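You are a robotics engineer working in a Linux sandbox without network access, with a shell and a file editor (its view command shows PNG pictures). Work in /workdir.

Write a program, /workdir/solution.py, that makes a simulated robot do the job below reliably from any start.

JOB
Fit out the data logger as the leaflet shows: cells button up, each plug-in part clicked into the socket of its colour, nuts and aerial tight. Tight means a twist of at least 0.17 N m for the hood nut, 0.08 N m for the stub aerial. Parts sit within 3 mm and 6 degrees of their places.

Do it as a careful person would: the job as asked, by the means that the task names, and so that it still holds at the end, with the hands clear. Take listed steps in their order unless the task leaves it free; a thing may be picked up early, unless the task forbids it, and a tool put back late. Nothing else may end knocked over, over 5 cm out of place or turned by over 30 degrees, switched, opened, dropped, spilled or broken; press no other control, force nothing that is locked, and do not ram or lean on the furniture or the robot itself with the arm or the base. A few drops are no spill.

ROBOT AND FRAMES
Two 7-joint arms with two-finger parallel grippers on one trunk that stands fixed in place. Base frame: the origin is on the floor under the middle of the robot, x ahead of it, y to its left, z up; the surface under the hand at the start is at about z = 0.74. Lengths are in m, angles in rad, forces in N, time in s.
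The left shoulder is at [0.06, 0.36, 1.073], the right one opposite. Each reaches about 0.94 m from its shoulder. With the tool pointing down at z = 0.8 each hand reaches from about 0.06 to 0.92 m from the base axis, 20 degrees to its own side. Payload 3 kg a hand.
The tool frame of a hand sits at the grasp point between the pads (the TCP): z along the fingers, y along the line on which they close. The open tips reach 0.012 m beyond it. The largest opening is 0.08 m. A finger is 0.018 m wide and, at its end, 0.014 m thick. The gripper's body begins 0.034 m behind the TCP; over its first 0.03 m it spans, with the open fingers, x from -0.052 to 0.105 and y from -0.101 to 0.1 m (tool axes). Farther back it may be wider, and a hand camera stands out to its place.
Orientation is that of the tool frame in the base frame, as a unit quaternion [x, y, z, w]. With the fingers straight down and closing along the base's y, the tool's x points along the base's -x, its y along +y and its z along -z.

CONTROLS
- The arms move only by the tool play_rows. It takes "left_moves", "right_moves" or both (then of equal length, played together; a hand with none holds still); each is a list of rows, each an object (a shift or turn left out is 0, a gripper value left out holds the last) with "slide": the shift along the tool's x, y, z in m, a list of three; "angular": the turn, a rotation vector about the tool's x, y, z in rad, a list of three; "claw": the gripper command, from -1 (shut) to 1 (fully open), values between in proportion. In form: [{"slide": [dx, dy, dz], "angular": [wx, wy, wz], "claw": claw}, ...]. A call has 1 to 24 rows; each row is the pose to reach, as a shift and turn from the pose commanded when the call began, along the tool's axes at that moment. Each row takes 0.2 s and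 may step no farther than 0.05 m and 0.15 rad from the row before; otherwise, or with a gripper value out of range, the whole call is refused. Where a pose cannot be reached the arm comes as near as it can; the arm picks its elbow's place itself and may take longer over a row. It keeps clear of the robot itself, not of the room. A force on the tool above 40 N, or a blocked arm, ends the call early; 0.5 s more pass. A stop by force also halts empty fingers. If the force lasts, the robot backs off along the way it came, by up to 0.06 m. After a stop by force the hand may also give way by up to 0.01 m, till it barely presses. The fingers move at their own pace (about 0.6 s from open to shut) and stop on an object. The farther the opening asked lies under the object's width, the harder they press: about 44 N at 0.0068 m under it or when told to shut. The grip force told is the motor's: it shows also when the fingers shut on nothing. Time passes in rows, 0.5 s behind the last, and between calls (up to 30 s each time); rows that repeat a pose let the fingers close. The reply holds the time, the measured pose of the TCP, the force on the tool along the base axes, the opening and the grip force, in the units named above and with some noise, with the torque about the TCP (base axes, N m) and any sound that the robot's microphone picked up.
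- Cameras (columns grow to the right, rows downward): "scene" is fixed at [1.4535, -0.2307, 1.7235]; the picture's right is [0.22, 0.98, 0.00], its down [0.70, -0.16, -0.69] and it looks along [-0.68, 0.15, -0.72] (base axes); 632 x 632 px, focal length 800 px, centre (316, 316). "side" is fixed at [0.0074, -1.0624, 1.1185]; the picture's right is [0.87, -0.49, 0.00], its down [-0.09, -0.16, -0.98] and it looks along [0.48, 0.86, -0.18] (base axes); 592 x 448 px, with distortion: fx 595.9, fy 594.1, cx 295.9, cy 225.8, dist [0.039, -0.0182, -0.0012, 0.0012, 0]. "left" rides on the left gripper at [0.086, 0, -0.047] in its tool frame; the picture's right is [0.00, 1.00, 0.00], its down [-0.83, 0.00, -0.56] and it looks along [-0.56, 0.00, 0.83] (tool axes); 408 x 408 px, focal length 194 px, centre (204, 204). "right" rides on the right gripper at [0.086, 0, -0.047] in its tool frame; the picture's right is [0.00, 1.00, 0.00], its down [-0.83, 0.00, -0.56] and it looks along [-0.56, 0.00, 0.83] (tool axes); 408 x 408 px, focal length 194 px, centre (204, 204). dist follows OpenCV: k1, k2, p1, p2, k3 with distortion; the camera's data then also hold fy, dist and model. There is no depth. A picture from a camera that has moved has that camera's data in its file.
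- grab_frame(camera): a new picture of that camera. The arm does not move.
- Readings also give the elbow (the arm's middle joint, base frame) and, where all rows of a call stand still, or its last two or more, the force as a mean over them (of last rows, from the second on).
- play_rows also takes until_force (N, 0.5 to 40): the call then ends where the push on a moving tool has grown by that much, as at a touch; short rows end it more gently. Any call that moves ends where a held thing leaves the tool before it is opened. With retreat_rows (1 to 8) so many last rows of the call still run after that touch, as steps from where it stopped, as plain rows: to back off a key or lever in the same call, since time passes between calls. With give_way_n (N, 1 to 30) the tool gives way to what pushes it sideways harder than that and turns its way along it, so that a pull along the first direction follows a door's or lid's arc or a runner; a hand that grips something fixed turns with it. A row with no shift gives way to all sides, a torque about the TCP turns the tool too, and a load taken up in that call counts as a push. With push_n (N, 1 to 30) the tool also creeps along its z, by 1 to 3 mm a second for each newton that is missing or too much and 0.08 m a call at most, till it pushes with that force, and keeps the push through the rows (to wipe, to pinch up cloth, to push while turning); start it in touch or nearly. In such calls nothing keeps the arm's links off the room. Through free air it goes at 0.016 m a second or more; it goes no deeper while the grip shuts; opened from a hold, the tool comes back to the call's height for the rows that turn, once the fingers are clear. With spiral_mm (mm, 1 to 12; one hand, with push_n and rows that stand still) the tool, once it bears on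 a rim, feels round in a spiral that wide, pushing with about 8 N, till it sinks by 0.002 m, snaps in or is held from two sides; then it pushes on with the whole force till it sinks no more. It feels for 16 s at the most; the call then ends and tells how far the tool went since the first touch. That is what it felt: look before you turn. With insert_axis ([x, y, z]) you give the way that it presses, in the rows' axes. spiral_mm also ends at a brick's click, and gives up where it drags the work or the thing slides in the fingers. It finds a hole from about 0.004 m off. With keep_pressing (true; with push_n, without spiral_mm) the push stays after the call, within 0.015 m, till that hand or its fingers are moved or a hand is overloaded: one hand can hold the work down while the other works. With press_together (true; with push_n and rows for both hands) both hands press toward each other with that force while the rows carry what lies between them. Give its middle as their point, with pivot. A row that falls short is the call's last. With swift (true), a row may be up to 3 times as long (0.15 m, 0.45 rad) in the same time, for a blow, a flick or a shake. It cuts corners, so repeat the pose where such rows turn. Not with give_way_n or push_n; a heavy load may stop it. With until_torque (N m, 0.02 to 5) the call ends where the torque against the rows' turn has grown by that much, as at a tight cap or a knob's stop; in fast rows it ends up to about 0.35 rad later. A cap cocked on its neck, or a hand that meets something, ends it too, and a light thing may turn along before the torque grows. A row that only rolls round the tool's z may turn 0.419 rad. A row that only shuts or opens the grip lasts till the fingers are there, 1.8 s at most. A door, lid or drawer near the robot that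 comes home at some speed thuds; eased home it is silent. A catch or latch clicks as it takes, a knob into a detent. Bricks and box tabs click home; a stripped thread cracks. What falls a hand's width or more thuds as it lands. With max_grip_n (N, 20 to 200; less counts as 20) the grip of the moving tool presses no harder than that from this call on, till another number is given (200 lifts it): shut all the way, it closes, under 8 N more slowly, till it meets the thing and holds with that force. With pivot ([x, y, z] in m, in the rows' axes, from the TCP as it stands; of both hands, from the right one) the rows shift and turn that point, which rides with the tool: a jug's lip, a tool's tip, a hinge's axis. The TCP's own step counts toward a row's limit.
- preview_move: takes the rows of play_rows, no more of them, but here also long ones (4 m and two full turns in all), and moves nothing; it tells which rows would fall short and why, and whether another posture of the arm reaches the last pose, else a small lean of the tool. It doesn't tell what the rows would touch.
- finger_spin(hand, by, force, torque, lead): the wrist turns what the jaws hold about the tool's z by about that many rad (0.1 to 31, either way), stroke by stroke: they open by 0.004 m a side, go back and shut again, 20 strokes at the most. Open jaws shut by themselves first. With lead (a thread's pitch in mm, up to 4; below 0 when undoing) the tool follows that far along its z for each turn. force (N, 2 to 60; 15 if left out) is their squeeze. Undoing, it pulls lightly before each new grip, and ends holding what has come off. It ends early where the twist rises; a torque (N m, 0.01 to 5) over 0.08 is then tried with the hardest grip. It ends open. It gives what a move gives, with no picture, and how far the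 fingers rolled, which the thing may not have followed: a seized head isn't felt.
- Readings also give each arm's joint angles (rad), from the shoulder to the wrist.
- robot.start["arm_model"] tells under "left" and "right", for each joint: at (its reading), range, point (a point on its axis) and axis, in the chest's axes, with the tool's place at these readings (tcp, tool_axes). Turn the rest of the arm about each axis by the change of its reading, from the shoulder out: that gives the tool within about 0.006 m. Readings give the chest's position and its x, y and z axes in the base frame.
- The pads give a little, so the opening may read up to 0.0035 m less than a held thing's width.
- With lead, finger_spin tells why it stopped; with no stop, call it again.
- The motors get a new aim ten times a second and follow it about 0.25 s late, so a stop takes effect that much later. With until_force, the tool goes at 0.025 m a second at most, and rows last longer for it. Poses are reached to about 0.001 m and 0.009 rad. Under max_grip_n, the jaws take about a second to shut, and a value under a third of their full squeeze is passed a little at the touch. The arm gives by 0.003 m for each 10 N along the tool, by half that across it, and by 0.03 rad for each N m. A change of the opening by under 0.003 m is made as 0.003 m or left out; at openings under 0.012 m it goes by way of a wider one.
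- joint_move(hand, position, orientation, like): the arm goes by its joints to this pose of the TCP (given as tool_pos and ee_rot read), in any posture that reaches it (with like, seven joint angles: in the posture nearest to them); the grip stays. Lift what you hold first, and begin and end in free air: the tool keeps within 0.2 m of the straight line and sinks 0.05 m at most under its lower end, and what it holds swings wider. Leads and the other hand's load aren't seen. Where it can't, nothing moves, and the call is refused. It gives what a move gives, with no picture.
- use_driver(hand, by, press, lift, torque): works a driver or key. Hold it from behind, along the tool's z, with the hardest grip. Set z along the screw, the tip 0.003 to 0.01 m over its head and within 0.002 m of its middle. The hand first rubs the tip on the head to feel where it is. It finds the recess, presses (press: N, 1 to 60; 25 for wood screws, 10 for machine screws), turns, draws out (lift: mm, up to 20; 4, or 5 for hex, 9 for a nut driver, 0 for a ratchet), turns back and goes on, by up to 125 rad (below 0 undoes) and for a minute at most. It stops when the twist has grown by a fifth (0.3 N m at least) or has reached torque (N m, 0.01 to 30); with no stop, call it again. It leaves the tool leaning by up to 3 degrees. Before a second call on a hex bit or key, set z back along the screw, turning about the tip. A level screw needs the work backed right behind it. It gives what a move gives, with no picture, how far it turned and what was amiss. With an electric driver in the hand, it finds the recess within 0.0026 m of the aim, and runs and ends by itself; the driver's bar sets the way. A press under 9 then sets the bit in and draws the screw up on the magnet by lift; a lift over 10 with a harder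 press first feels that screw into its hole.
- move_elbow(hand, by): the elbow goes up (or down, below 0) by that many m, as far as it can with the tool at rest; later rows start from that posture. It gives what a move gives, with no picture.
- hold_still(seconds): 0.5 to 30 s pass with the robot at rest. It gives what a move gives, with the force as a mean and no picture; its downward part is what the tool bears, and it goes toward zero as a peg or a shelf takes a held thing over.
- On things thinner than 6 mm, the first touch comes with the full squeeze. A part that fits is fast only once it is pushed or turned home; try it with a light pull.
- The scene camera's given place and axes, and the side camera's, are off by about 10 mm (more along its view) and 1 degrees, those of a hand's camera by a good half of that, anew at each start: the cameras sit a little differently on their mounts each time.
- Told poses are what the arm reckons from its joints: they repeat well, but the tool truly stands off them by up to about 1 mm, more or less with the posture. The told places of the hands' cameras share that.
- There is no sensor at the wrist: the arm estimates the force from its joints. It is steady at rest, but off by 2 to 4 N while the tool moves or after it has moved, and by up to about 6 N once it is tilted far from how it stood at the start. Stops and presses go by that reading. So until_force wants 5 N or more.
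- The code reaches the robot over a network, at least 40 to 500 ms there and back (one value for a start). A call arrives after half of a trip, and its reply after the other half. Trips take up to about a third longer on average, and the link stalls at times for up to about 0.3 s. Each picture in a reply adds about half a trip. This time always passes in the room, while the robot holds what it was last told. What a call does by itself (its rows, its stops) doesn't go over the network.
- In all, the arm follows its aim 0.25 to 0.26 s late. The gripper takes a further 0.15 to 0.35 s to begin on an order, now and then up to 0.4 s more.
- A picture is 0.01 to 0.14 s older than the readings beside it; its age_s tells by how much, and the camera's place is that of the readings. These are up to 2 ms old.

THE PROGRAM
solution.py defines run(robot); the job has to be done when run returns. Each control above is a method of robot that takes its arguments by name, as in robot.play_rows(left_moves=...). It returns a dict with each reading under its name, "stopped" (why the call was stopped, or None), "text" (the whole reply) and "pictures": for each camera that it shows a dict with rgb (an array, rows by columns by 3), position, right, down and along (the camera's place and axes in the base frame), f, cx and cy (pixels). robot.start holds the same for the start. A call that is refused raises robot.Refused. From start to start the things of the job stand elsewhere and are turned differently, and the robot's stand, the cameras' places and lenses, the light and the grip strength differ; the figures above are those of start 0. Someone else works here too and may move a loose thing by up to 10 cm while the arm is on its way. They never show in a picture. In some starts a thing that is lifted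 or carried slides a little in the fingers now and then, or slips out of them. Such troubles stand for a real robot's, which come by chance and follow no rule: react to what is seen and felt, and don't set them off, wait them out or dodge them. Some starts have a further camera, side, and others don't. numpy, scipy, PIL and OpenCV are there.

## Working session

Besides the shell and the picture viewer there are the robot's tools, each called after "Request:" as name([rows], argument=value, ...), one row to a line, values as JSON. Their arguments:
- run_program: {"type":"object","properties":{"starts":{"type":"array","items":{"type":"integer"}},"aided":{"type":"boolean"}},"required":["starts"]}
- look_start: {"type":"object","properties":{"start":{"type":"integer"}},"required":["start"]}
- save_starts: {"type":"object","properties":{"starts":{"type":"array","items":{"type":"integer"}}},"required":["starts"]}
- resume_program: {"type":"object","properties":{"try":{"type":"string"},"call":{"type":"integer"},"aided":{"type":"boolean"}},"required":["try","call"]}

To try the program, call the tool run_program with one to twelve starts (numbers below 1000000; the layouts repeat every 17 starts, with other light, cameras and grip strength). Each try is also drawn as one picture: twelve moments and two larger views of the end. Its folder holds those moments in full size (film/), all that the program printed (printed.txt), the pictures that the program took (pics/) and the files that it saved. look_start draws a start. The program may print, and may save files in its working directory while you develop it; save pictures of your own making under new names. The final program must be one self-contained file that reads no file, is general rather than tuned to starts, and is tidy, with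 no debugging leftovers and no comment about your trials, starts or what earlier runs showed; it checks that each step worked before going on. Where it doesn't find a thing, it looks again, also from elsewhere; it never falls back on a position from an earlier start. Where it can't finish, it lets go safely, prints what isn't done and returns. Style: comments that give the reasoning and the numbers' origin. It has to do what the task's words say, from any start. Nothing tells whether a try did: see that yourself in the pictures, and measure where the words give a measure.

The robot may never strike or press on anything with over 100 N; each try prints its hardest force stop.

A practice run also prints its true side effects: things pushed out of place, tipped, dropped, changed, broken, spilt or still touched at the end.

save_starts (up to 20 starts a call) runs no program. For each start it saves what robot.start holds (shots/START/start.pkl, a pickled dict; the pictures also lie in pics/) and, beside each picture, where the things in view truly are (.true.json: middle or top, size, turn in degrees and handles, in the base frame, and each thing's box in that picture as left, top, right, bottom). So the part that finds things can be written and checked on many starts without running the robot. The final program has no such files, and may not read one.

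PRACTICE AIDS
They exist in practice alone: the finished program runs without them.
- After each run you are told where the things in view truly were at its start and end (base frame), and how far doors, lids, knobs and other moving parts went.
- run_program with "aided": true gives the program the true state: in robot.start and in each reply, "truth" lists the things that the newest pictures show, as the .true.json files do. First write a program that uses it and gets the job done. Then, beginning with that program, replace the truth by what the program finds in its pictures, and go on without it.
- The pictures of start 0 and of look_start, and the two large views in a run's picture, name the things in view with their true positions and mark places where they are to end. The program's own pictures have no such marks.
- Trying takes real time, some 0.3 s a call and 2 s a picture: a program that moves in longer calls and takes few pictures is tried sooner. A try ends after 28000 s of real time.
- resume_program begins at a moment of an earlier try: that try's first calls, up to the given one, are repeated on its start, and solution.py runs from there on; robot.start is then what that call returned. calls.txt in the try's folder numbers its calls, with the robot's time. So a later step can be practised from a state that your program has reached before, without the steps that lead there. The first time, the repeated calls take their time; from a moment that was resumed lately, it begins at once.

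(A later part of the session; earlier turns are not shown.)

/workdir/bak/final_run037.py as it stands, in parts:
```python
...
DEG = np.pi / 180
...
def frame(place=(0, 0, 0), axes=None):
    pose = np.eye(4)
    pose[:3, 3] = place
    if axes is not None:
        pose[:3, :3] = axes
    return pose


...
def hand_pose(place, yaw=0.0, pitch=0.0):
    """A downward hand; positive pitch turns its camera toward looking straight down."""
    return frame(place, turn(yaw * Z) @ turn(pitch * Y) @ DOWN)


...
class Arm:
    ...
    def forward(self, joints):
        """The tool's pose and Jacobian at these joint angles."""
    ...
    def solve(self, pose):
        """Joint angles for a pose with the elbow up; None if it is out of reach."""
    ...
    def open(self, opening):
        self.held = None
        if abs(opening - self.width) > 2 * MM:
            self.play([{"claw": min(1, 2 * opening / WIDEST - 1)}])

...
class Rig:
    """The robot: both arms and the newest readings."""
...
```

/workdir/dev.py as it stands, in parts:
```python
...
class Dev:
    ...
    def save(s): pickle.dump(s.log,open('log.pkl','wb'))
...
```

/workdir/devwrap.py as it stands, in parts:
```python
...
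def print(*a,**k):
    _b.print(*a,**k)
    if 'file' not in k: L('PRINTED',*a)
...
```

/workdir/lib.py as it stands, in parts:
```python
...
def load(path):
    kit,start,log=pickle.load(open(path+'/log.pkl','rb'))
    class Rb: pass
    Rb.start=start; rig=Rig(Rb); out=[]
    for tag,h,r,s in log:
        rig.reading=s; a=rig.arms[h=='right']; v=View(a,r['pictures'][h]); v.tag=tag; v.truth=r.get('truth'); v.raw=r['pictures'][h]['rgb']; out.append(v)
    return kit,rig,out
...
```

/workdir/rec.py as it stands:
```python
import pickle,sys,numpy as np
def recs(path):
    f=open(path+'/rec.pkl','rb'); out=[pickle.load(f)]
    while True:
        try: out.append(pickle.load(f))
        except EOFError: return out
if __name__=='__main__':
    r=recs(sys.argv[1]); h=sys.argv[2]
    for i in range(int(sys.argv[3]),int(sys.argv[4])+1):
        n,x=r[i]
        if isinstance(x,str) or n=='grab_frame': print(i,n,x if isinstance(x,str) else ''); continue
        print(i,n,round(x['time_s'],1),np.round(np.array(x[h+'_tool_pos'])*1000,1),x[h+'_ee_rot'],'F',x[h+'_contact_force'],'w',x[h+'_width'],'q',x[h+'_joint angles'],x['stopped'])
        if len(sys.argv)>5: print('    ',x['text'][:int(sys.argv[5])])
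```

View /workdir/v/a.png

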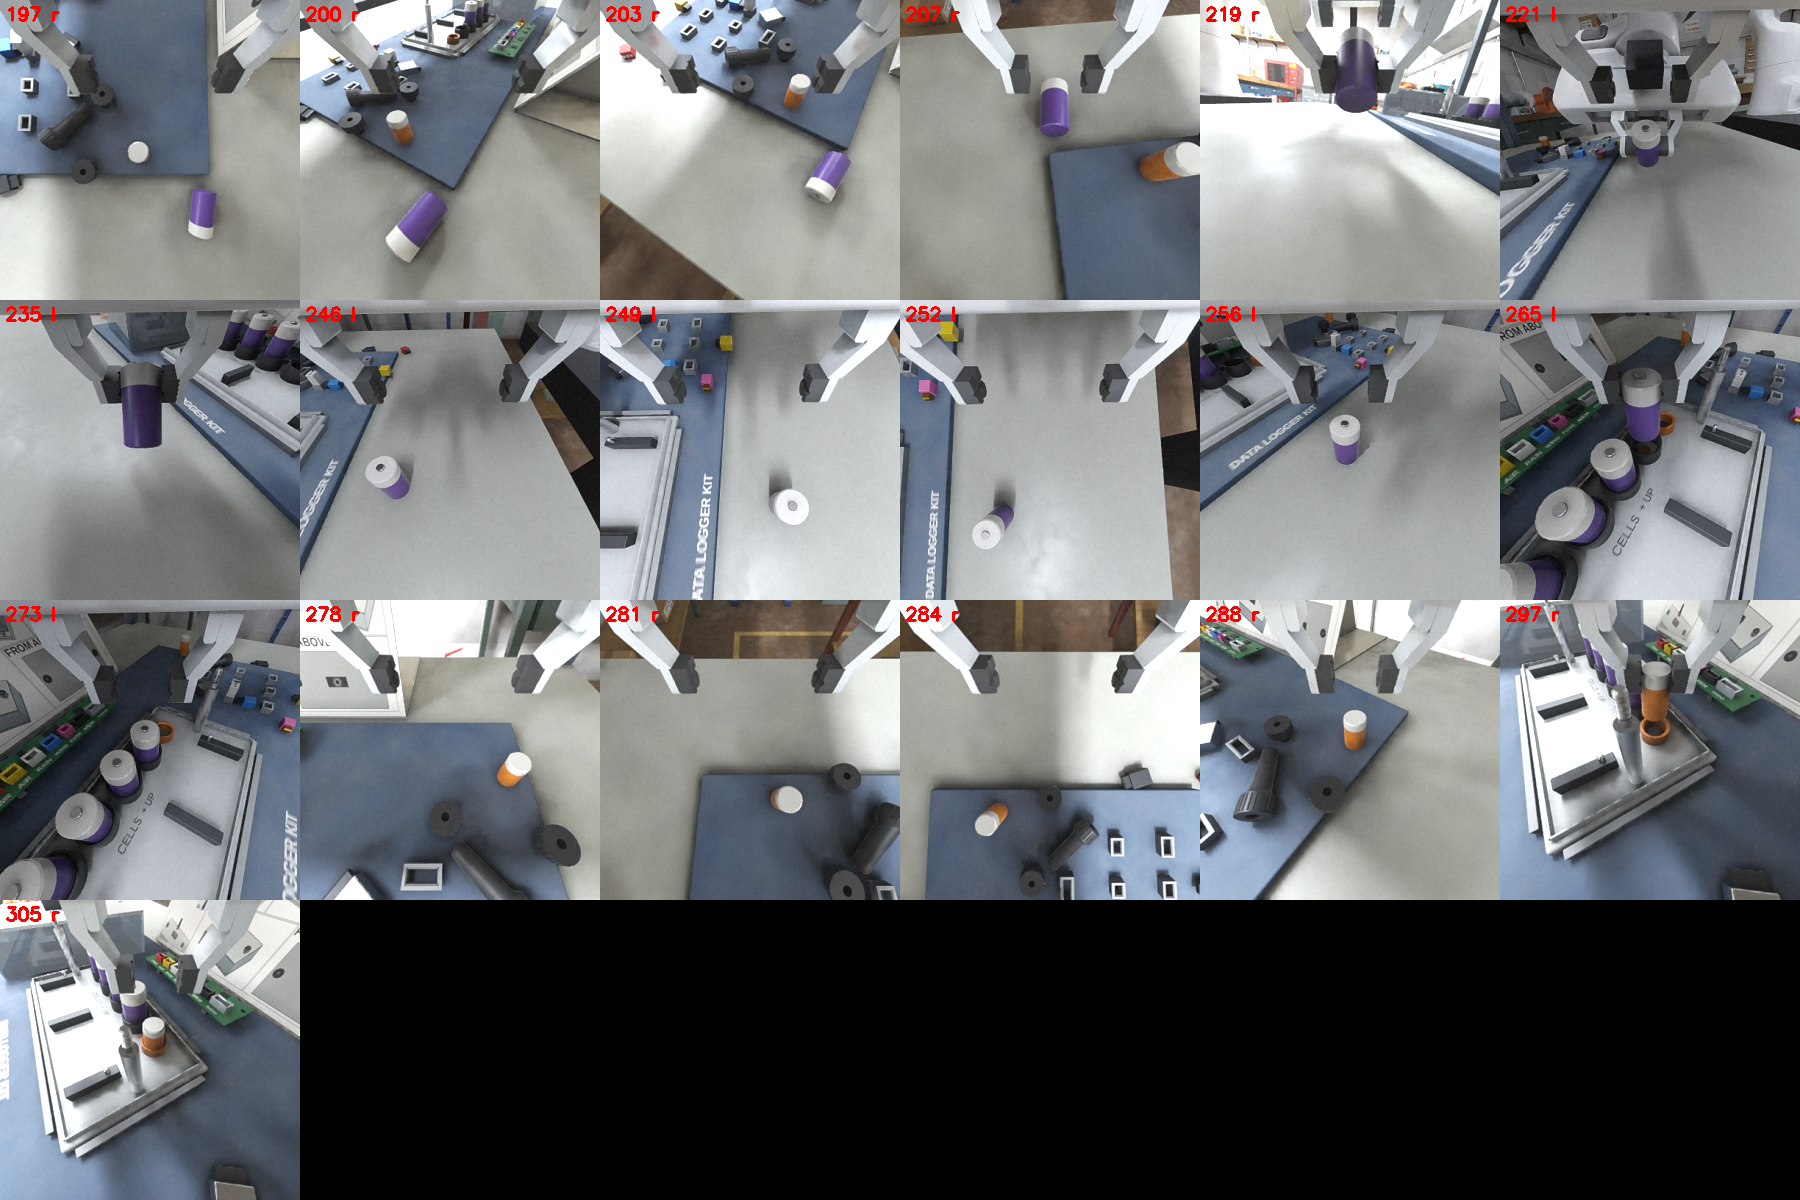

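```bash
cd /workdir && sed -n 1330,1372p solution.py; sed -n 1690,1765p solution.py; cat build.sh
```

```text
# edge, which is about as far as a cell rolls after a fall.
LANES = np.array([-0.19, -0.24, -0.29])


@lru_cache(maxsize=None)
def hand_points(opening):
    """Points over the front and sides of the hand, at an opening in whole millimetres."""
    solids = hand_shape(10 * opening).solids + HAND_BACK.solids
    skin = [row[:3] for solid in solids
            for row in solid.skin(3 * MM if solid.radius < 20 * MM else 8 * MM) if row[5] > -0.5]
    return np.vstack([skin, *(solid.corners for solid in solids)])


def hand_at(pose, opening):
    return carry(pose, hand_points(round(opening / MM)))


class Room:
    """Where a hand may go: everything on the table, grown by each of MARGINS.

    Hands come and go straight up and down, so a pose that is clear has a clear way to it.
    """

    def __init__(self, kit, things, failures=()):
        pieces = pieces_of([*things, Thing(SURROUNDINGS, kit)])
        self.kit, self.failures = kit, failures
        self.maps = [HeightMap(kit, pieces, margin) for margin in MARGINS]

    def crowding(self, points):
        cleared = itertools.takewhile(lambda heights: heights.air(points) > 1 * MM, self.maps)
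        return CROWDING[len(list(cleared))]

    def lift(self, points):
        """How far the points have to rise to be well clear; below 0 if they are."""
        return 8 * MM - self.maps[-1].air(points)

    def distrust(self, hand):
        """What a grasp is charged for failed ones along its line or just like it; one may be chance."""
        likeness = sum(int(distance(hand, failed) < 15 * MM and abs(hand[:3, 1] @ failed[:3, 1]) > 0.9)
                       + is_near(hand, failed, 25 * MM) for failed in self.failures)
        return 1.5 * max(0, likeness - 2)


        floors = [carry(self.kit, solid.corners) for solid in BASE.solids[:1] + RACK.solids]
        floors += [part.pieces()[0] for part in known if isinstance(part, Part) and part.kind.is_large]
        return Search(views, self.kit, known + list(also), HeightMap(self.kit, floors))

    # ------------------------------------------------------------ moving

    def travel(self, arm, goal, opening=None):
        """Takes a hand to the goal, after sending the other aside if that may be in the way."""
        other = self.rig.other(arm)
        nearest = max(other.side * arm.pose[1, 3], other.side * goal[1, 3])
        # A hand is 0.2 m wide, and its forearm needs room too.
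        if not other.held and other.side * other.pose[1, 3] < min(nearest + 0.36, 0.45):
            self.rest(other)
        self.carry_over(arm, goal, opening)

    def carry_over(self, arm, goal, opening=None):
        """Swings to the goal; failing that, by a detour or higher up."""
        upright = hand_pose(goal[:3, 3] + (0, 0.05 * arm.side, 0.05), lean_and_yaw(goal)[1])
        for detour, spare in ((None, 0), (upright, 0), (self.rest_pose(arm), 0), (None, 0.04), (None, 0.09)):
            if detour is not None:
                with suppress(NoWay):
                    self.hop(arm, detour)
            with suppress(NoWay):
                return self.hop(arm, goal, opening, spare)
        raise NoWay(f"the {arm.name} arm finds no way to its goal")

    def hop(self, arm, goal, opening=None, spare=0.0):
        """Goes up, across and down to the goal, high enough to clear everything on the way."""
        first, last = self.route(arm, goal, opening, spare)
        if distance(first, arm.pose) > 1 * MM:
            arm.move(first)
        if opening is not None:
            arm.open(opening)
        if not is_near(last, arm.pose, 2 * MM):
            arm.swing_to(last)
        if distance(last, goal) > 1 * MM:
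            arm.feel_to(goal)

    def route(self, arm, goal, opening, spare):
        """The ends of a swing, so high above the hand and the goal that its whole arc is clear."""
        ends, room, shares = [arm.pose, goal], self.room(), np.linspace(0, 1, 40)
        points = hand_at(np.eye(4), max(arm.width, opening or 0))
        if arm.held:
            points = np.vstack([points, carry(arm.hold, arm.held.shape.bulk)])
        for _ in range(8):
            first, last = (arm.solve(end) for end in ends)
            if last is None:
                break
            postures = np.linspace(arm.read("joint angles") if first is None else first, last, len(shares))
            poses = [arm.forward(joints)[0] for joints in postures]
            # Where the arm's present posture stands in for the first end's, that lies higher.
            higher = (ends[0][2, 3] - poses[0][2, 3]) * (1 - shares) * (first is None)
            lifts = np.array([room.lift(carry(pose, points)) for pose in poses]) + spare - higher
            if max(pose[2, 3] for pose in poses + ends) > max(HIGHEST, arm.pose[2, 3] + 10 * MM):
                break
            if lifts.max() < 0:
                return ends
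            # Each end rises by what is missing near it.
            ends = [shift(z=np.max((lifts + 4 * MM) * np.minimum(2 * near, 1), initial=0)) @ end
                    for end, near in zip(ends, (1 - shares, shares))]
        raise NoWay(f"the {arm.name} arm has no clear way")

    @staticmethod
    def rest_pose(arm):
        return hand_pose((0.34, 0.47 * arm.side, 1.0))

    def rest(self, arm):
        self.carry_over(arm, self.rest_pose(arm), None if arm.held else WIDEST)

    # ------------------------------------------------------------ looking

    def look(self, arm):
        self.rig.call("hold_still", seconds=0.5)   # the arm is still settling when a move returns
        return View(arm, self.rig.robot.grab_frame(camera=arm.name)["pictures"][arm.name])

    def view_of(self, arm, target, eye, yaw=None):
#!/bin/bash
# build.sh dev|final
cd /workdir
python - <<'P'
import glob,re
s=''.join(open(f).read() for f in sorted(glob.glob('src/*.py')))
open('solution.py','w').write(re.sub(r'\n{4,}','\n\n\n',s))
P
[ "$1" = dev ] && cat devwrap.py >> solution.py
mkdir -p bak; cp solution.py bak/$(date +%d_%H%M%S)_$1.py
python -c "import ast;ast.parse(open('solution.py').read())"; wc -l solution.py
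```

```bash
cd /workdir && cp solution.py bak/final_run038_verified.py && cat > solution.py <<'E'
def run(robot):
    print(robot.start["text"])
    for camera in ("scene", "side", "left", "right"):
        robot.grab_frame(camera=camera)
E
```

```text
(no output)
```

Request:
resume_program(try="038_start180", call=230)

```text
start 180: the program ran to its end; ended at 380 s after 4 calls; force stops 1, the hardest at 54 N; side effects: logger cell is still touched; logger base is still touched; picture: runs/039_start180/film.png
truly, at the start (base frame, m): lithium cell middle [0.801, -0.049, 0.775], turned -1.0 degrees; lithium cell middle [0.736, -0.069, 0.775], turned -79.0 degrees; lithium cell middle [0.874, -0.165, 0.765], turned -134.0 degrees; lithium cell middle [0.844, -0.312, 0.753], turned -8.0 degrees; desiccant canister middle [0.773, -0.245, 0.768], turned 86.0 degrees; circuit board middle [0.807, 0.09, 0.768], turned -90.0 degrees; logger hood middle [0.685, 0.322, 0.797], turned 175.0 degrees; terminal plug middle [0.518, -0.279, 0.746], turned 45.0 degrees; terminal plug middle [0.54, -0.165, 0.756], turned -91.0 degrees; terminal plug middle [0.64, -0.12, 0.763], turned -90.0 degrees; terminal plug middle [0.615, -0.117, 0.756], turned -81.0 degrees; blade fuse middle [0.558, -0.088, 0.756], turned 0.0 degrees; memory module middle [0.611, -0.282, 0.746], turned -72.0 degrees; radio module middle [0.68, -0.119, 0.756], turned -36.0 degrees; hood nut middle [0.714, -0.265, 0.76], turned 167.0 degrees; hood nut middle [0.732, -0.181, 0.76], turned 30.0 degrees
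truly, at the end (base frame, m): lithium cell middle [0.696, 0.131, 0.784], turned 39.0 degrees; lithium cell middle [0.696, 0.171, 0.784], turned -50.0 degrees; lithium cell middle [0.697, 0.091, 0.784], turned -66.0 degrees; lithium cell middle [0.628, -0.034, 0.803], turned -139.0 degrees; desiccant canister middle [0.773, -0.245, 0.768], turned 86.0 degrees; circuit board middle [0.807, 0.09, 0.768], turned -90.0 degrees; logger hood middle [0.685, 0.322, 0.797], turned 175.0 degrees; terminal plug middle [0.518, -0.279, 0.746], turned 45.0 degrees; terminal plug middle [0.54, -0.165, 0.756], turned -91.0 degrees; terminal plug middle [0.64, -0.12, 0.763], turned -90.0 degrees; terminal plug middle [0.616, -0.117, 0.756], turned -81.0 degrees; blade fuse middle [0.558, -0.088, 0.756], turned 0.0 degrees; memory module middle [0.611, -0.282, 0.746], turned -72.0 degrees; radio module middle [0.681, -0.119, 0.756], turned -35.0 degrees; hood nut middle [0.714, -0.265, 0.76], turned 167.0 degrees; hood nut middle [0.732, -0.181, 0.76], turned 30.0 degrees
time_s: 378.6
left_tool_pos: [0.6307, -0.0411, 0.8167]
left_ee_rot: [0.509, 0.857, -0.008, 0.079]
left_contact_force: [-5.0, -1.5, 1.4]
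left_wrist_torque: [0.35, 0.04, 0.24]
left_width: 0.0251
left_gripper_force: 26.8
left_joint angles: [0.901, 0.764, -0.311, 1.716, 0.398, 0.559, -0.709]
left_elbow: [0.2509, 0.1603, 1.2471]
right_tool_pos: [0.3402, -0.4697, 1.0004]
right_ee_rot: [0.001, 1.0, -0.001, -0.001]
right_contact_force: [-0.3, 0.7, 0.7]
right_wrist_torque: [-0.04, 0.04, -0.33]
right_width: 0.0796
right_gripper_force: 0.1
right_joint angles: [-0.372, -0.721, 0.0, 2.916, -0.003, 0.948, -0.37]
right_elbow: [-0.0761, -0.3068, 1.365]
chest position: [-0.0002, 0.0002, 1.073]
chest axes: [[1.0, 0.0003, 0.0004], [-0.0003, 1.0, 0.0], [-0.0004, 0.0, 1.0]]
stops so far: 1, the hardest at 54 N
stopped (left hand): the force on the tool passed its limit at 54 N (the readings are from after the stop); the commanded pose is now the measured one
```

```bash
cd /workdir && cp bak/final_run037.py solution.py && md5sum solution.py && ls runs/039_start180/pics && python - <<'E'
import cv2,glob,numpy as np
fs=sorted(glob.glob('runs/039_start180/pics/*.png'))[-4:]
ims=[cv2.resize(cv2.imread(f),(700,int(700*cv2.imread(f).shape[0]/cv2.imread(f).shape[1])),interpolation=cv2.INTER_CUBIC) for f in fs]
ims=[np.vstack([i,np.zeros((700-i.shape[0],700,3),np.uint8)]) for i in ims]
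cv2.imwrite('v/a.png',np.vstack([np.hstack(ims[:2]),np.hstack(ims[2:])]))
print(fs)
E
sed -n 655,748p solution.py; sed -n 1500,1566p solution.py; sed -n 952,978p solution.py
```

```text
1e9de02430bbea9f6c12dee2aea526d0  solution.py
264_scene.json
264_scene.png
265_side.json
265_side.png
266_left.json
266_left.png
267_right.json
267_right.png
['runs/039_start180/pics/264_scene.png', 'runs/039_start180/pics/265_side.png', 'runs/039_start180/pics/266_left.png', 'runs/039_start180/pics/267_right.png']
TOUCH = 8          # N; the force reading wanders by up to 6 N
LEAST_BEND = 0.8   # the elbow is straight at 0.47 rad; this leaves a centimetre of reach spare


def told_pose(picture):
    axes = np.transpose([picture["right"], picture["down"], picture["along"]])
    return frame(picture["position"], Rotation.from_matrix(axes).as_matrix())


def lean_and_yaw(pose):
    """Splits a hand's attitude into a turn about the vertical and then a lean from straight down."""
    lean = swing(-Z, pose[:3, 2])
    return turn_of(lean), heading((lean.T @ pose[:3, :3] @ DOWN)[:, 0])


def is_near(goal, pose, within):
    error = difference(goal, pose)
    return np.linalg.norm(error[:3]) < within and np.linalg.norm(error[3:]) < within / 0.12


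class Arm:
    """One arm: its readings, its kinematics and its moves."""

    def __init__(self, rig, name):
        self.rig, self.name = rig, name
        self.side = 1 if name == "left" else -1
        start = rig.reading
        model = start["arm_model"][name]
        chest = frame(start["chest position"], np.transpose(start["chest axes"]))
        self.at = np.array(model["at"])
        # Near the end of the last joint the arm would swing its elbow out to help, so keep well off.
        self.lowest, self.highest = np.transpose(model["range"]) + np.outer((1, -1), [0.08] * 6 + [0.3])
        self.pivots = carry(chest, model["point"])
        self.axes = unit(np.array(model["axis"]) @ chest[:3, :3].T)
        axes = Rotation.from_matrix(np.transpose(model["tool_axes"])).as_matrix()
        self.tool_at = chest @ frame(model["tcp"], axes)
        self.shoulder = self.pivots[1]
        self.told_mount = inverse(self.pose) @ told_pose(start["pictures"][name])
        self.mount = self.told_mount   # the camera in the tool frame, until it is calibrated
        self.light = None   # the bare table's tones in its camera
        # The part in the fingers, its pose in the tool frame and the opening when it was taken.
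        self.held = self.hold = self.held_width = None

    def read(self, what):
        return np.array(self.rig.reading[f"{self.name}_{what}"])

    @property
    def pose(self):
        return frame(self.read("tool_pos"), Rotation.from_quat(self.read("ee_rot")).as_matrix())

    @property
    def width(self):
        return float(self.read("width"))

    def to_wrist(self, pose):
        return pose[:3, 3] - 0.2 * pose[:3, 2] - self.shoulder

    def wound_yaw(self, pose):
        """The hand's yaw, counted the way round that the last joint can go."""
        middle = heading(self.to_wrist(pose)) + self.side * (self.lowest[6] + self.highest[6]) / 2
        return middle + wrapped(lean_and_yaw(pose)[1] - middle)

    def forward(self, joints):
        """The tool's pose and Jacobian at these joint angles."""
        moved, axes, pivots = np.eye(4), [], []
        for axis, pivot, angle in zip(self.axes, self.pivots, joints - self.at):
            axes.append(moved[:3, :3] @ axis)
            pivots.append(carry(moved, pivot))
            rotation = turn(axis * angle)
            moved = moved @ frame(pivot - rotation @ pivot, rotation)
        pose = moved @ self.tool_at
        return pose, np.hstack([np.cross(axes, pose[:3, 3] - pivots), axes]).T

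    def solve(self, pose):
        """Joint angles for a pose with the elbow up; None if it is out of reach."""
        reach = self.to_wrist(pose)
        if np.linalg.norm(reach) > 0.85 or np.hypot(*reach[:2]) < 0.2:
            return None
        bearing = heading(reach)
        roll = self.side * (self.wound_yaw(pose) - bearing)
        joints = np.array([-self.side * bearing, 0.2, 0, 2, 0, 1, roll])
        for _ in range(30):
            joints = np.clip(joints, self.lowest, self.highest)
            reached, jacobian = self.forward(joints)
            error = difference(pose, reached)
            if np.linalg.norm(error[:3]) < 1 * MM and np.linalg.norm(error[3:]) < 0.01:
                return joints if joints[3] > LEAST_BEND else None
            # The third joint swings the elbow out sideways, so it is used least.
            freedom = jacobian * np.array([1, 1, 0.05, 1, 1, 1, 1])
            step = freedom.T @ np.linalg.solve(freedom @ jacobian.T + 1e-4 * np.eye(6), error)
            joints = joints + step * min(1, 0.4 / abs(step).max())
        return None

    def play(self, rows, **options):
        cost = (np.hypot(pitch, roll) / (30 * DEG) + slant / (10 * DEG) + lever / (10 * MM)
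                + max(0, centre[2] / MM - 6) + abs(centre[0]) / (5 * MM) + 0.7 * (opening < width + 7 * MM)
                + room.crowding(hand_at(hand, opening)))
        if cost < np.inf and clears(part, hand, opening, width, room):
            yield Grasp(part, hand, width, opening, hold, cost, slack=width - 4 * MM)


def seatings(kind, seat):
    """The poses in which a part sits rightly in its seat."""
    step = 15 if kind.is_round else 360 if kind is BOARD else 180
    return [seat @ spin(angle * DEG * Z) for angle in range(0, 360, step)]


def placing(arm, kind, hold, width, seat, room):
    """The cheapest way for a hand with this hold to seat its part: (cost, the part's pose)."""
    options = [(room.crowding(hand_at(pose @ inverse(hold), width + 6 * MM)), pose)
               for pose in seatings(kind, seat)]
    options = [(cost + awkwardness(arm, pose @ inverse(hold)), pose)
               for cost, pose in options if cost < np.inf]
    return min(options, key=lambda option: option[0], default=(np.inf, None))


def hands_gap(giver_opening, relative, taker_opening):
    """The least gap between the hands while the taker comes in along its fingers."""
    points = np.vstack([hand_at(relative @ shift(z=-back * MM), taker_opening) for back in (0, 12, 30)])
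    points = points[np.linalg.norm(points, axis=1) < 0.17]
    return min(hand_shape(10 * round(giver_opening / MM)).gap(points).min(), HAND_BACK.gap(points).min())


class Handover:
    """Where the giver offers a part, and the grasp with which the taker takes it there."""

    def __init__(self, offer, grasp):
        self.offer, self.grasp = offer, grasp


def handover(giver, kind, hold, width, seat, room):
    """Plans how a part held by its foot passes to the other hand; None if it can't."""
    taker, best = giver.rig.other(giver), None
    point, widths = kind.holds["fit"][0]
    firm = widths.max()
    for angle in np.arange(0, 360, 90 if kind.is_round else 180) * DEG:
        taken = inverse(frame(point, turn(angle * Z) @ DOWN))
        relative = hold @ inverse(taken)
        gap = hands_gap(width, relative, firm + 12 * MM)
        if gap < 2.5 * MM:
            continue
        cost = 1 + max(0, 6 - gap / MM) / 4 + placing(taker, kind, taken, firm, seat, room)[0]
        # The hands point toward each other along y, and as far downward as they can.
        level = swing(Z - relative[:3, 2], -giver.side * Y)
        options = [turn(roll * Y) @ level for roll in np.arange(0, 360, 15) * DEG]
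        for axes in sorted(options, key=lambda axes: axes[2] @ (Z + relative[:3, 2] - 0.1 * X))[:8]:
            # Midway between the shoulders, and a hand's width up, both wrists move freely.
            offer = frame((room.kit[0, 3] + LANES[0], 0, TABLE_Z + 0.13), axes)
            # What could roll off the table after a fall is passed as low as the wrists allow.
            if kind in ROLLERS:
                offer[2, 3] += 0.2 * min(0, max(axes[2, 2], axes[2] @ relative[:3, 2]))
            points = np.vstack([hand_at(offer, width), hand_at(offer @ relative, firm)])
            # The hands come and go sideways.
            offer[2, 3] += max(0, *(room.lift(points + 35 * MM * k * Y) + 5 * MM for k in range(-4, 5)))
            total = cost + awkwardness(giver, offer) + awkwardness(taker, offer @ relative)
            if total < (best.grasp.cost if best else np.inf):
                best = Handover(offer, Grasp(None, offer @ relative, firm, firm + 12 * MM, taken, total))
                break
    return best


        self.quality = 0   # how clearly it showed last
        self.step = None   # in which it was fitted


class HeightMap:
    """The highest point over each square millimetre of the table."""

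    ORIGIN, SIZE = np.array([0.1, -0.8]), np.array([1100, 1600])

    def __init__(self, kit, pieces, margin=0.0):
        """Each piece, given by its corners, grows by the margin sideways and by half of it upward."""
        self.heights = np.full(self.SIZE[::-1], kit[2, 3] - MAT_THICKNESS, np.float32)
        pieces = [carry(kit, MAT.corners)] + [corners + margin / 2 * Z for corners in pieces]
        for corners in sorted(pieces, key=lambda corners: corners[:, 2].max()):
            outline = cv2.convexHull(np.round((corners[:, :2] - self.ORIGIN) / MM).astype(np.int32))
            cv2.fillConvexPoly(self.heights, outline, corners[:, 2].max())
            if margin:
                cv2.polylines(self.heights, [outline], True, corners[:, 2].max(), round(2 * margin / MM))

    def under(self, points):
        cells = np.clip((points[..., :2] - self.ORIGIN) / MM + 0.5, 0, self.SIZE - 1).astype(int)
        return self.heights[cells[..., 1], cells[..., 0]]

    def air(self, points):
        """How far the lowest of the points is above what lies under it."""
        return np.min(points[..., 2] - self.under(points), -1)
```

View /workdir/v/a.png

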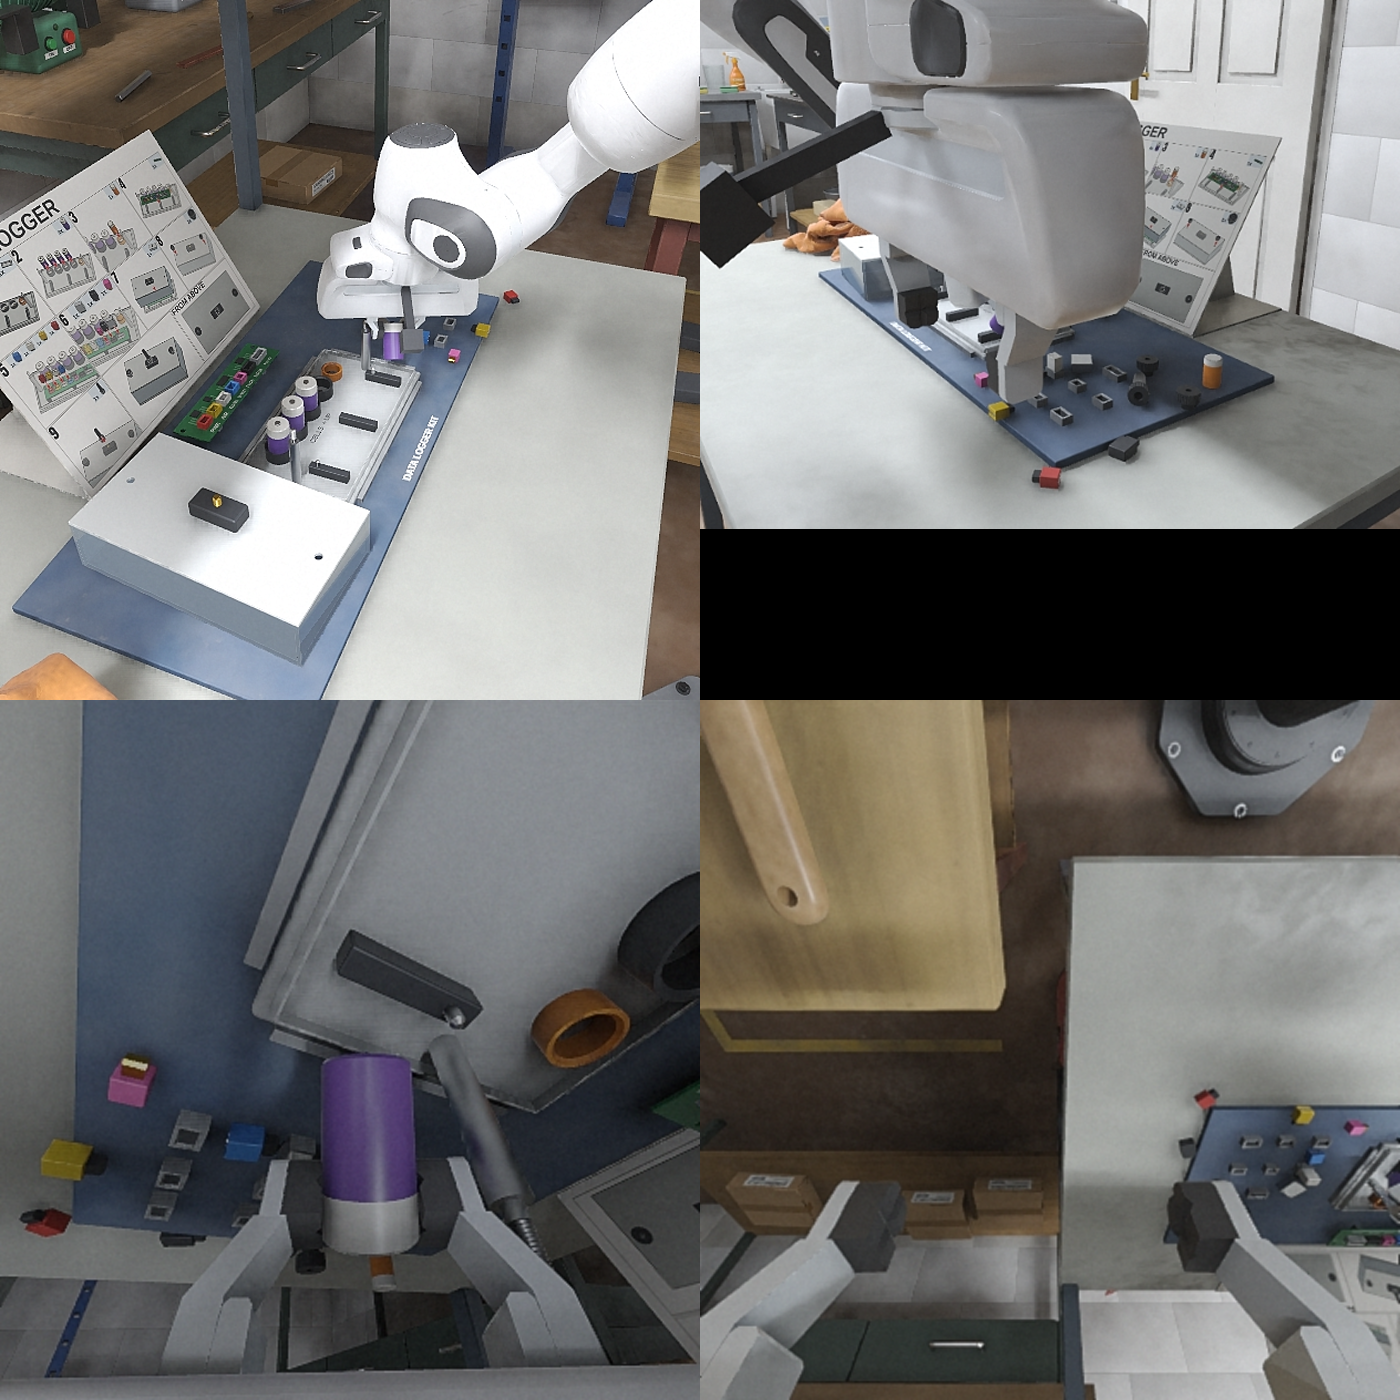

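```bash
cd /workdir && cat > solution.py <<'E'
def run(robot):
    print(robot.start["text"])
E
grep -n "^MARGINS\|^CROWDING\|^HIGHEST" bak/final_run037.py; ls src; cat lib.py | head -80
```

```text
329:HIGHEST = TABLE_Z + 0.68 - 0.29 - 0.03
1326:MARGINS = np.array([1.5, 3, 5, 10]) * MM
1328:CROWDING = (np.inf, 3, 1, 0.3, 0)
a_maths.py
b_solids.py
c_kit.py
d_vision.py
e_arms.py
f_calib.py
g_search.py
h_plans.py
i_shop.py
j_job.py
# offline helpers: loads src/*.py into this namespace
import glob,pickle,time,sys
for _f in sorted(glob.glob('/workdir/src/*.py')): exec(compile(open(_f).read(),_f,'exec'))
np.set_printoptions(precision=2,suppress=True,linewidth=170)
def load(path):
    kit,start,log=pickle.load(open(path+'/log.pkl','rb'))
    class Rb: pass
    Rb.start=start; rig=Rig(Rb); out=[]
    for tag,h,r,s in log:
        rig.reading=s; a=rig.arms[h=='right']; v=View(a,r['pictures'][h]); v.tag=tag; v.truth=r.get('truth'); v.raw=r['pictures'][h]['rgb']; out.append(v)
    return kit,rig,out
def draw(v,things,sc=3,crop=None,flip=True):
    im=cv2.resize(v.raw[:,:,::-1],None,fx=sc,fy=sc,interpolation=cv2.INTER_CUBIC).copy()
    for t in things:
        i,_=t.shape.visible_edges(carry(inverse(t.pose),v.eye))
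        for p in v.project(carry(t.pose,t.shape.points[i])):
            if abs(p).max()<2000: cv2.circle(im,tuple(np.round((p+0.5)*sc-0.5).astype(int)),1 if sc>2.5 else 0,(0,255,0),-1)
    if crop is not None:
        c=v.project(crop[0]); r=crop[1]*v.f/np.linalg.norm(crop[0]-v.eye)
        im=cv2.getRectSubPix(im,(int(2*r*sc),int(2*r*sc)),tuple(np.clip(c,0,407)*sc))
    return im[::-1,::-1] if flip else im
def tile(ims,cols,size,name='v/a.png',tags=None):
    o=[]
    for i,im in enumerate(ims):
        k=min(size/im.shape[1],size/im.shape[0]); r=cv2.resize(im,None,fx=k,fy=k,interpolation=cv2.INTER_AREA if k<1 else cv2.INTER_LINEAR)[:size,:size]
        if r.ndim==2: r=np.dstack([r]*3)
        c=np.zeros((size,size,3),np.uint8); c[:r.shape[0],:r.shape[1]]=r
        if tags: cv2.putText(c,str(tags[i]),(3,14),0,0.45,(0,255,255),1)
        o.append(c)
    while len(o)%cols: o.append(o[0]*0)
    cv2.imwrite('/workdir/'+name,np.vstack([np.hstack(o[i:i+cols]) for i in range(0,len(o),cols)]))
def calibrated(n,run='009'):
    import os
    kit,rig,vs=load(f'/workdir/runs/{run}_start{n}')
    f=f'/workdir/v/cal_{run}_{n}.pkl'
    if not os.path.exists(f):
        out=[]
        for a in rig.arms:
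            mine=[v for v in vs if v.arm is a and v.tag in('start','base','hood','survey')]
            bv=[v for v in mine if v.tag=='base']
            rough_mount(a,mine); base=Thing(BASE,max([rough_kit(v) for v in bv],key=lambda f:f[0])[1])
            print(fit_mount(a,base,bv)); out.append((a.mount,base.pose))
        pickle.dump(out,open(f,'wb'))
    out=pickle.load(open(f,'rb'))
    for a,o in zip(rig.arms,out): a.mount=o[0]
    rig.kit=out[0][1]
    return kit,rig,vs
KN={'lithium cell':CELL,'desiccant canister':CANISTER,'blade fuse':MODULES[2],'memory module':MODULES[1],'radio module':MODULES[0],'hood nut':NUT,'circuit board':BOARD,'logger hood':HOOD}
def truths(truth):
    out=[];k=3
    for t in truth:
        if t['name']=='terminal plug': out.append((PLUGS[k],t)); k-=1
        elif t['name'] in KN: out.append((KN[t['name']],t))
    return out
def compare(p,truth):
    c=[t for k,t in truths(truth) if k is p.kind]
    if not c: return f'{p.name[:8]:8} {p.pose[:3,3]*1000} tilt {angle_between(p.pose[:3,2],Z)/DEG:.0f}'
    mid=carry(p.pose,p.shape.middle)
    t=min(c,key=lambda t:np.linalg.norm(t['centre']-mid))
    dy=(heading(p.pose[:,0])/DEG-t['yaw']+90)%180-90
    return f"{p.name[:8]:8} {(mid-t['centre'])*1000} tilt {angle_between(p.pose[:3,2],Z)/DEG:.0f}/{t['tilt']} dyaw {dy:.0f}"
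def errors(p,truth):
    c=[t for k,t in truths(truth) if k is p.kind]
    if not c: return None
    mid=carry(p.pose,p.shape.middle)
    t=min(c,key=lambda t:np.linalg.norm(t['centre']-mid))
    tilt=angle_between(p.pose[:3,2],Z)/DEG
    return np.linalg.norm(mid-t['centre'])*1000,abs(tilt-t['tilt'])
def show(p,truth,lim=(2.5,9)):
    e=errors(p,truth)
    if e is None or e[0]>lim[0] or e[1]>lim[1] or p.quality<0.3: print('   ',compare(p,truth),round(p.quality,2))
from rec import recs
def replay(path,upto=10**9):
    """views of a dev run, by call number; mounts from the first state file"""
    import os
    r=recs(path)
    class Rb: start=r[0]
    rig=Rig(Rb); st=pickle.load(open(sorted(glob.glob(path+'/state*.pkl'))[0],'rb'))
    for a,d in zip(rig.arms,st['arms']): a.mount=d['mount']; a.light=d['light']
    out={}
```

Request:
resume_program(try="038_start180", call=229)

```text
start 180: the program ran to its end; ended at 375 s after 0 calls; force stops 0; side effects: logger cell is still touched; picture: runs/040_start180/film.png
truly, at the start (base frame, m): lithium cell middle [0.801, -0.049, 0.775], turned -1.0 degrees; lithium cell middle [0.736, -0.069, 0.775], turned -79.0 degrees; lithium cell middle [0.874, -0.165, 0.765], turned -134.0 degrees; lithium cell middle [0.844, -0.312, 0.753], turned -8.0 degrees; desiccant canister middle [0.773, -0.245, 0.768], turned 86.0 degrees; circuit board middle [0.807, 0.09, 0.768], turned -90.0 degrees; logger hood middle [0.685, 0.322, 0.797], turned 175.0 degrees; terminal plug middle [0.518, -0.279, 0.746], turned 45.0 degrees; terminal plug middle [0.54, -0.165, 0.756], turned -91.0 degrees; terminal plug middle [0.64, -0.12, 0.763], turned -90.0 degrees; terminal plug middle [0.615, -0.117, 0.756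], turned -81.0 degrees; blade fuse middle [0.558, -0.088, 0.756], turned 0.0 degrees; memory module middle [0.611, -0.282, 0.746], turned -72.0 degrees; radio module middle [0.68, -0.119, 0.756], turned -36.0 degrees; hood nut middle [0.714, -0.265, 0.76], turned 167.0 degrees; hood nut middle [0.732, -0.181, 0.76], turned 30.0 degrees
truly, at the end (base frame, m): lithium cell middle [0.696, 0.129, 0.784], turned 36.0 degrees; lithium cell middle [0.695, 0.17, 0.784], turned -50.0 degrees; lithium cell middle [0.696, 0.089, 0.784], turned -68.0 degrees; lithium cell middle [0.464, 0.038, 0.829], turned -168.0 degrees; desiccant canister middle [0.773, -0.245, 0.768], turned 86.0 degrees; circuit board middle [0.807, 0.09, 0.768], turned -90.0 degrees; logger hood middle [0.685, 0.322, 0.797], turned 175.0 degrees; terminal plug middle [0.518, -0.279, 0.746], turned 45.0 degrees; terminal plug middle [0.54, -0.165, 0.756], turned -92.0 degrees; terminal plug middle [0.64, -0.12, 0.763], turned -90.0 degrees; terminal plug middle [0.615, -0.117, 0.756], turned -81.0 degrees; blade fuse middle [0.558, -0.088, 0.756], turned 0.0 degrees; memory module middle [0.611, -0.282, 0.746], turned -72.0 degrees; radio module middle [0.68, -0.119, 0.756], turned -36.0 degrees; hood nut middle [0.714, -0.265, 0.76], turned 167.0 degrees; hood nut middle [0.732, -0.181, 0.76], turned 30.0 degrees
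time_s: 375.0
left_tool_pos: [0.462, 0.0505, 0.8461]
left_ee_rot: [0.681, 0.653, -0.186, 0.273]
left_contact_force: [0.0, -1.3, -1.6]
left_wrist_torque: [0.24, 0.07, 0.18]
left_width: 0.0247
left_gripper_force: 26.8
left_joint angles: [2.004, 1.248, -1.403, 2.499, 2.147, 1.466, -2.224]
left_elbow: [0.0059, 0.0503, 1.1601]
right_tool_pos: [0.3401, -0.4701, 1.0004]
right_ee_rot: [0.002, 1.0, -0.001, -0.001]
right_contact_force: [0.5, -0.9, 0.4]
right_wrist_torque: [0.06, 0.05, -0.27]
right_width: 0.0796
right_gripper_force: 0.0
right_joint angles: [-0.372, -0.723, 0.0, 2.916, -0.003, 0.948, -0.368]
right_elbow: [-0.0769, -0.3071, 1.3651]
chest position: [-0.0, -0.0001, 1.073]
chest axes: [[1.0, -0.0001, 0.0], [0.0001, 1.0, 0.0001], [0.0, -0.0001, 1.0]]
```

Request:
save_starts(starts=[180])

```text
shots/180: start.pkl, pics/000_scene.true.json, pics/000_right.true.json, pics/000_left.true.json, pics/000_side.true.json
```

```bash
cd /workdir && cp bak/final_run037.py solution.py && md5sum solution.py && cat > t53.py <<'E'
from lib import *
st=pickle.load(open('shots/180/start.pkl','rb'))
class Rb: start=st
rig=Rig(Rb); a=rig.arms[0]
q0=np.array([2.004, 1.248, -1.403, 2.499, 2.147, 1.466, -2.224])
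qs=np.array([0.901, 0.764, -0.311, 1.716, 0.398, 0.559, -0.709])
p0=frame([0.462,0.0505,0.8461],Rotation.from_quat([0.681,0.653,-0.186,0.273]).as_matrix())
print('fk start',a.forward(q0)[0][:3,3]*1000,'fk stop',a.forward(qs)[0][:3,3]*1000)
n0=a.solve(p0); print('nominal first',n0)
for yaw in (60,45,30,-30,-45,-60):
    g=hand_pose((0.696,0.05,0.835),yaw*DEG); q1=a.solve(g)
    print(yaw,q1,(qs-q0)/(q1-q0))
np.save('v/q.npy',q0)
E
python t53.py; grep -n "def hand_pose" -A6 src/*.py; cat rec.py; ls runs/*/log*.pkl runs/*/rec*.pkl 2>/dev/null | head -60
```

```text
1e9de02430bbea9f6c12dee2aea526d0  solution.py
fk start [461.86  50.02 845.78] fk stop [630.81 -41.66 816.62]
nominal first [ 0.6   0.27  0.04  2.42  1.7   0.44 -2.57]
60 [ 0.45  0.78  0.    1.53 -0.    0.83  1.5 ] [0.71 1.03 0.78 0.81 0.81 1.43 0.41]
45 [ 0.45  0.78  0.    1.53 -0.    0.83  1.24] [0.71 1.03 0.78 0.81 0.81 1.43 0.44]
30 [ 0.45  0.78  0.    1.53 -0.    0.83  0.98] [0.71 1.03 0.78 0.81 0.81 1.43 0.47]
-30 [ 0.45  0.78  0.    1.53 -0.    0.83 -0.07] [0.71 1.03 0.78 0.81 0.81 1.43 0.7 ]
-45 [ 0.45  0.78  0.    1.53 -0.    0.83 -0.33] [0.71 1.03 0.78 0.81 0.81 1.43 0.8 ]
-60 [ 0.45  0.78  0.    1.53 -0.    0.83 -0.59] [0.71 1.03 0.78 0.81 0.81 1.43 0.93]
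src/a_maths.py:103:def hand_pose(place, yaw=0.0, pitch=0.0):
src/a_maths.py-104-    """A downward hand; positive pitch turns its camera toward looking straight down."""
src/a_maths.py-105-    return frame(place, turn(yaw * Z) @ turn(pitch * Y) @ DOWN)
src/a_maths.py-106-
src/a_maths.py-107-
import pickle,sys,numpy as np
def recs(path):
    f=open(path+'/rec.pkl','rb'); out=[pickle.load(f)]
    while True:
        try: out.append(pickle.load(f))
        except EOFError: return out
if __name__=='__main__':
    r=recs(sys.argv[1]); h=sys.argv[2]
    for i in range(int(sys.argv[3]),int(sys.argv[4])+1):
        n,x=r[i]
        if isinstance(x,str) or n=='grab_frame': print(i,n,x if isinstance(x,str) else ''); continue
        print(i,n,round(x['time_s'],1),np.round(np.array(x[h+'_tool_pos'])*1000,1),x[h+'_ee_rot'],'F',x[h+'_contact_force'],'w',x[h+'_width'],'q',x[h+'_joint angles'],x['stopped'])
        if len(sys.argv)>5: print('    ',x['text'][:int(sys.argv[5])])
runs/003_start0/log.pkl
runs/004_start0/log.pkl
runs/005_start0/log.pkl
runs/006_start0/log.pkl
runs/007_start0/log.pkl
runs/008_start0/log.pkl
runs/009_start11/log.pkl
runs/009_start14/log.pkl
runs/009_start2/log.pkl
runs/009_start4/log.pkl
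runs/009_start7/log.pkl
runs/009_start9/log.pkl
runs/010_start2/rec.pkl
runs/010_start9/rec.pkl
runs/012_start2/rec.pkl
runs/012_start5/rec.pkl
runs/012_start9/rec.pkl
runs/014_start2/rec.pkl
runs/014_start5/rec.pkl
runs/014_start9/rec.pkl
runs/015_start0/rec.pkl
runs/015_start12/rec.pkl
runs/015_start13/rec.pkl
runs/015_start2/rec.pkl
runs/015_start5/rec.pkl
runs/015_start9/rec.pkl
runs/016_start1/rec.pkl
runs/016_start10/rec.pkl
runs/016_start11/rec.pkl
runs/016_start12/rec.pkl
runs/016_start4/rec.pkl
runs/016_start6/rec.pkl
runs/016_start7/rec.pkl
runs/016_start8/rec.pkl
runs/018_start17/rec.pkl
runs/018_start19/rec.pkl
runs/018_start20/rec.pkl
runs/018_start22/rec.pkl
runs/018_start26/rec.pkl
runs/018_start30/rec.pkl
runs/018_start31/rec.pkl
runs/018_start32/rec.pkl
runs/019_start33/rec.pkl
runs/019_start35/rec.pkl
runs/019_start37/rec.pkl
runs/019_start39/rec.pkl
runs/019_start40/rec.pkl
runs/019_start41/rec.pkl
runs/019_start45/rec.pkl
runs/019_start48/rec.pkl
runs/020_start51/rec.pkl
runs/020_start56/rec.pkl
runs/020_start58/rec.pkl
runs/020_start60/rec.pkl
runs/020_start62/rec.pkl
runs/020_start63/rec.pkl
runs/020_start64/rec.pkl
runs/020_start66/rec.pkl
runs/024_start112/rec.pkl
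runs/025_start112/rec.pkl
```

```bash
cd /workdir && cat > t54.py <<'E'
# how far the true start posture of a swing lies from the assumed one, and what that does to the arc
from lib import *
import glob
st=pickle.load(open('shots/180/start.pkl','rb'))
class Rb: start=st
rig=Rig(Rb); a=rig.arms[0]
print('goal guess',a.forward(np.array([0.642,0.65,-0.055,1.53,0,0.346,-0.35]))[0][:3,2:]*1000)
tot=0; rows=[]
for path in sorted(glob.glob('runs/0[123]*/rec.pkl')):
    if int(path[5:8])<19: continue
    f=open(path,'rb'); s=pickle.load(f)
    if 'arm_model' not in s: continue
    class R2: start=s
    rg=Rig(R2); prev=s; i=0
    while True:
        try: n,x=pickle.load(f)
        except Exception: break
        i+=1
        if isinstance(x,str) or n=='grab_frame': continue
        if n=='joint_move':
            for arm in rg.arms:
                q0=np.array(prev[arm.name+'_joint angles']); q1=np.array(x[arm.name+'_joint angles'])
                if abs(q1-q0).max()<0.03: continue
                rg.reading=prev; p0=arm.pose; n0=arm.solve(p0)
                rg.reading=x; p1=arm.pose; n1=arm.solve(p1); tot+=1
                e1=abs(n1-q1).max() if n1 is not None else -1
                if n0 is None: continue
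                d=0; dz=0
                if abs(n0-q0).max()>0.1:
                    A=np.array([arm.forward(q)[0][:3,3] for q in np.linspace(q0,q1,9)]); B=np.array([arm.forward(q)[0][:3,3] for q in np.linspace(n0,q1,9)])
                    d=np.linalg.norm((A-B)[:,:2],axis=1).max(); dz=(A-B)[:,2].min()
                rows.append((d*1000,dz*1000,abs(n0-q0).max(),e1,path[5:-8],i,arm.name,p0[:3,3]*1000))
        prev=x
print(tot,'swings')
D=np.array([r[:4] for r in rows])
for lim in (5,10,20,40): print(lim,'mm: sideways',(D[:,0]>lim).sum(),'lower',(D[:,1]<-lim).sum())
print('end posture off by >0.1,0.3:',(D[:,3]>0.1).sum(),(D[:,3]>0.3).sum())
for r in sorted(rows,key=lambda r:-r[0])[:25]: print('%.0f %.0f dq %.2f end %.2f'%r[:4],*r[4:])
print()
for r in sorted(rows,key=lambda r:-r[3])[:10]: print('%.0f %.0f dq %.2f end %.2f'%r[:4],*r[4:])
E
time python t54.py
```

```text
goal guess [[ 493.08  731.11]
 [-303.17  -94.52]
 [-815.45 1005.08]]Traceback (most recent call last):
  File "/workdir/t54.py", line 14, in <module>
    rg=Rig(R2); prev=s; i=0
  File "/workdir/src/e_arms.py", line 229, in __init__
    self.arms = [Arm(self, "left"), Arm(self, "right")]
                 ~~~^^^^^^^^^^^^^^
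  File "/workdir/src/e_arms.py", line 66, in __init__
    self.told_mount = inverse(self.pose) @ told_pose(start["pictures"][name])
                                                     ~~~~~~~~~~~~~~~~~^^^^^^
KeyError: 'left'

real	0m11.242s
user	0m10.768s
sys	0m0.621s
```

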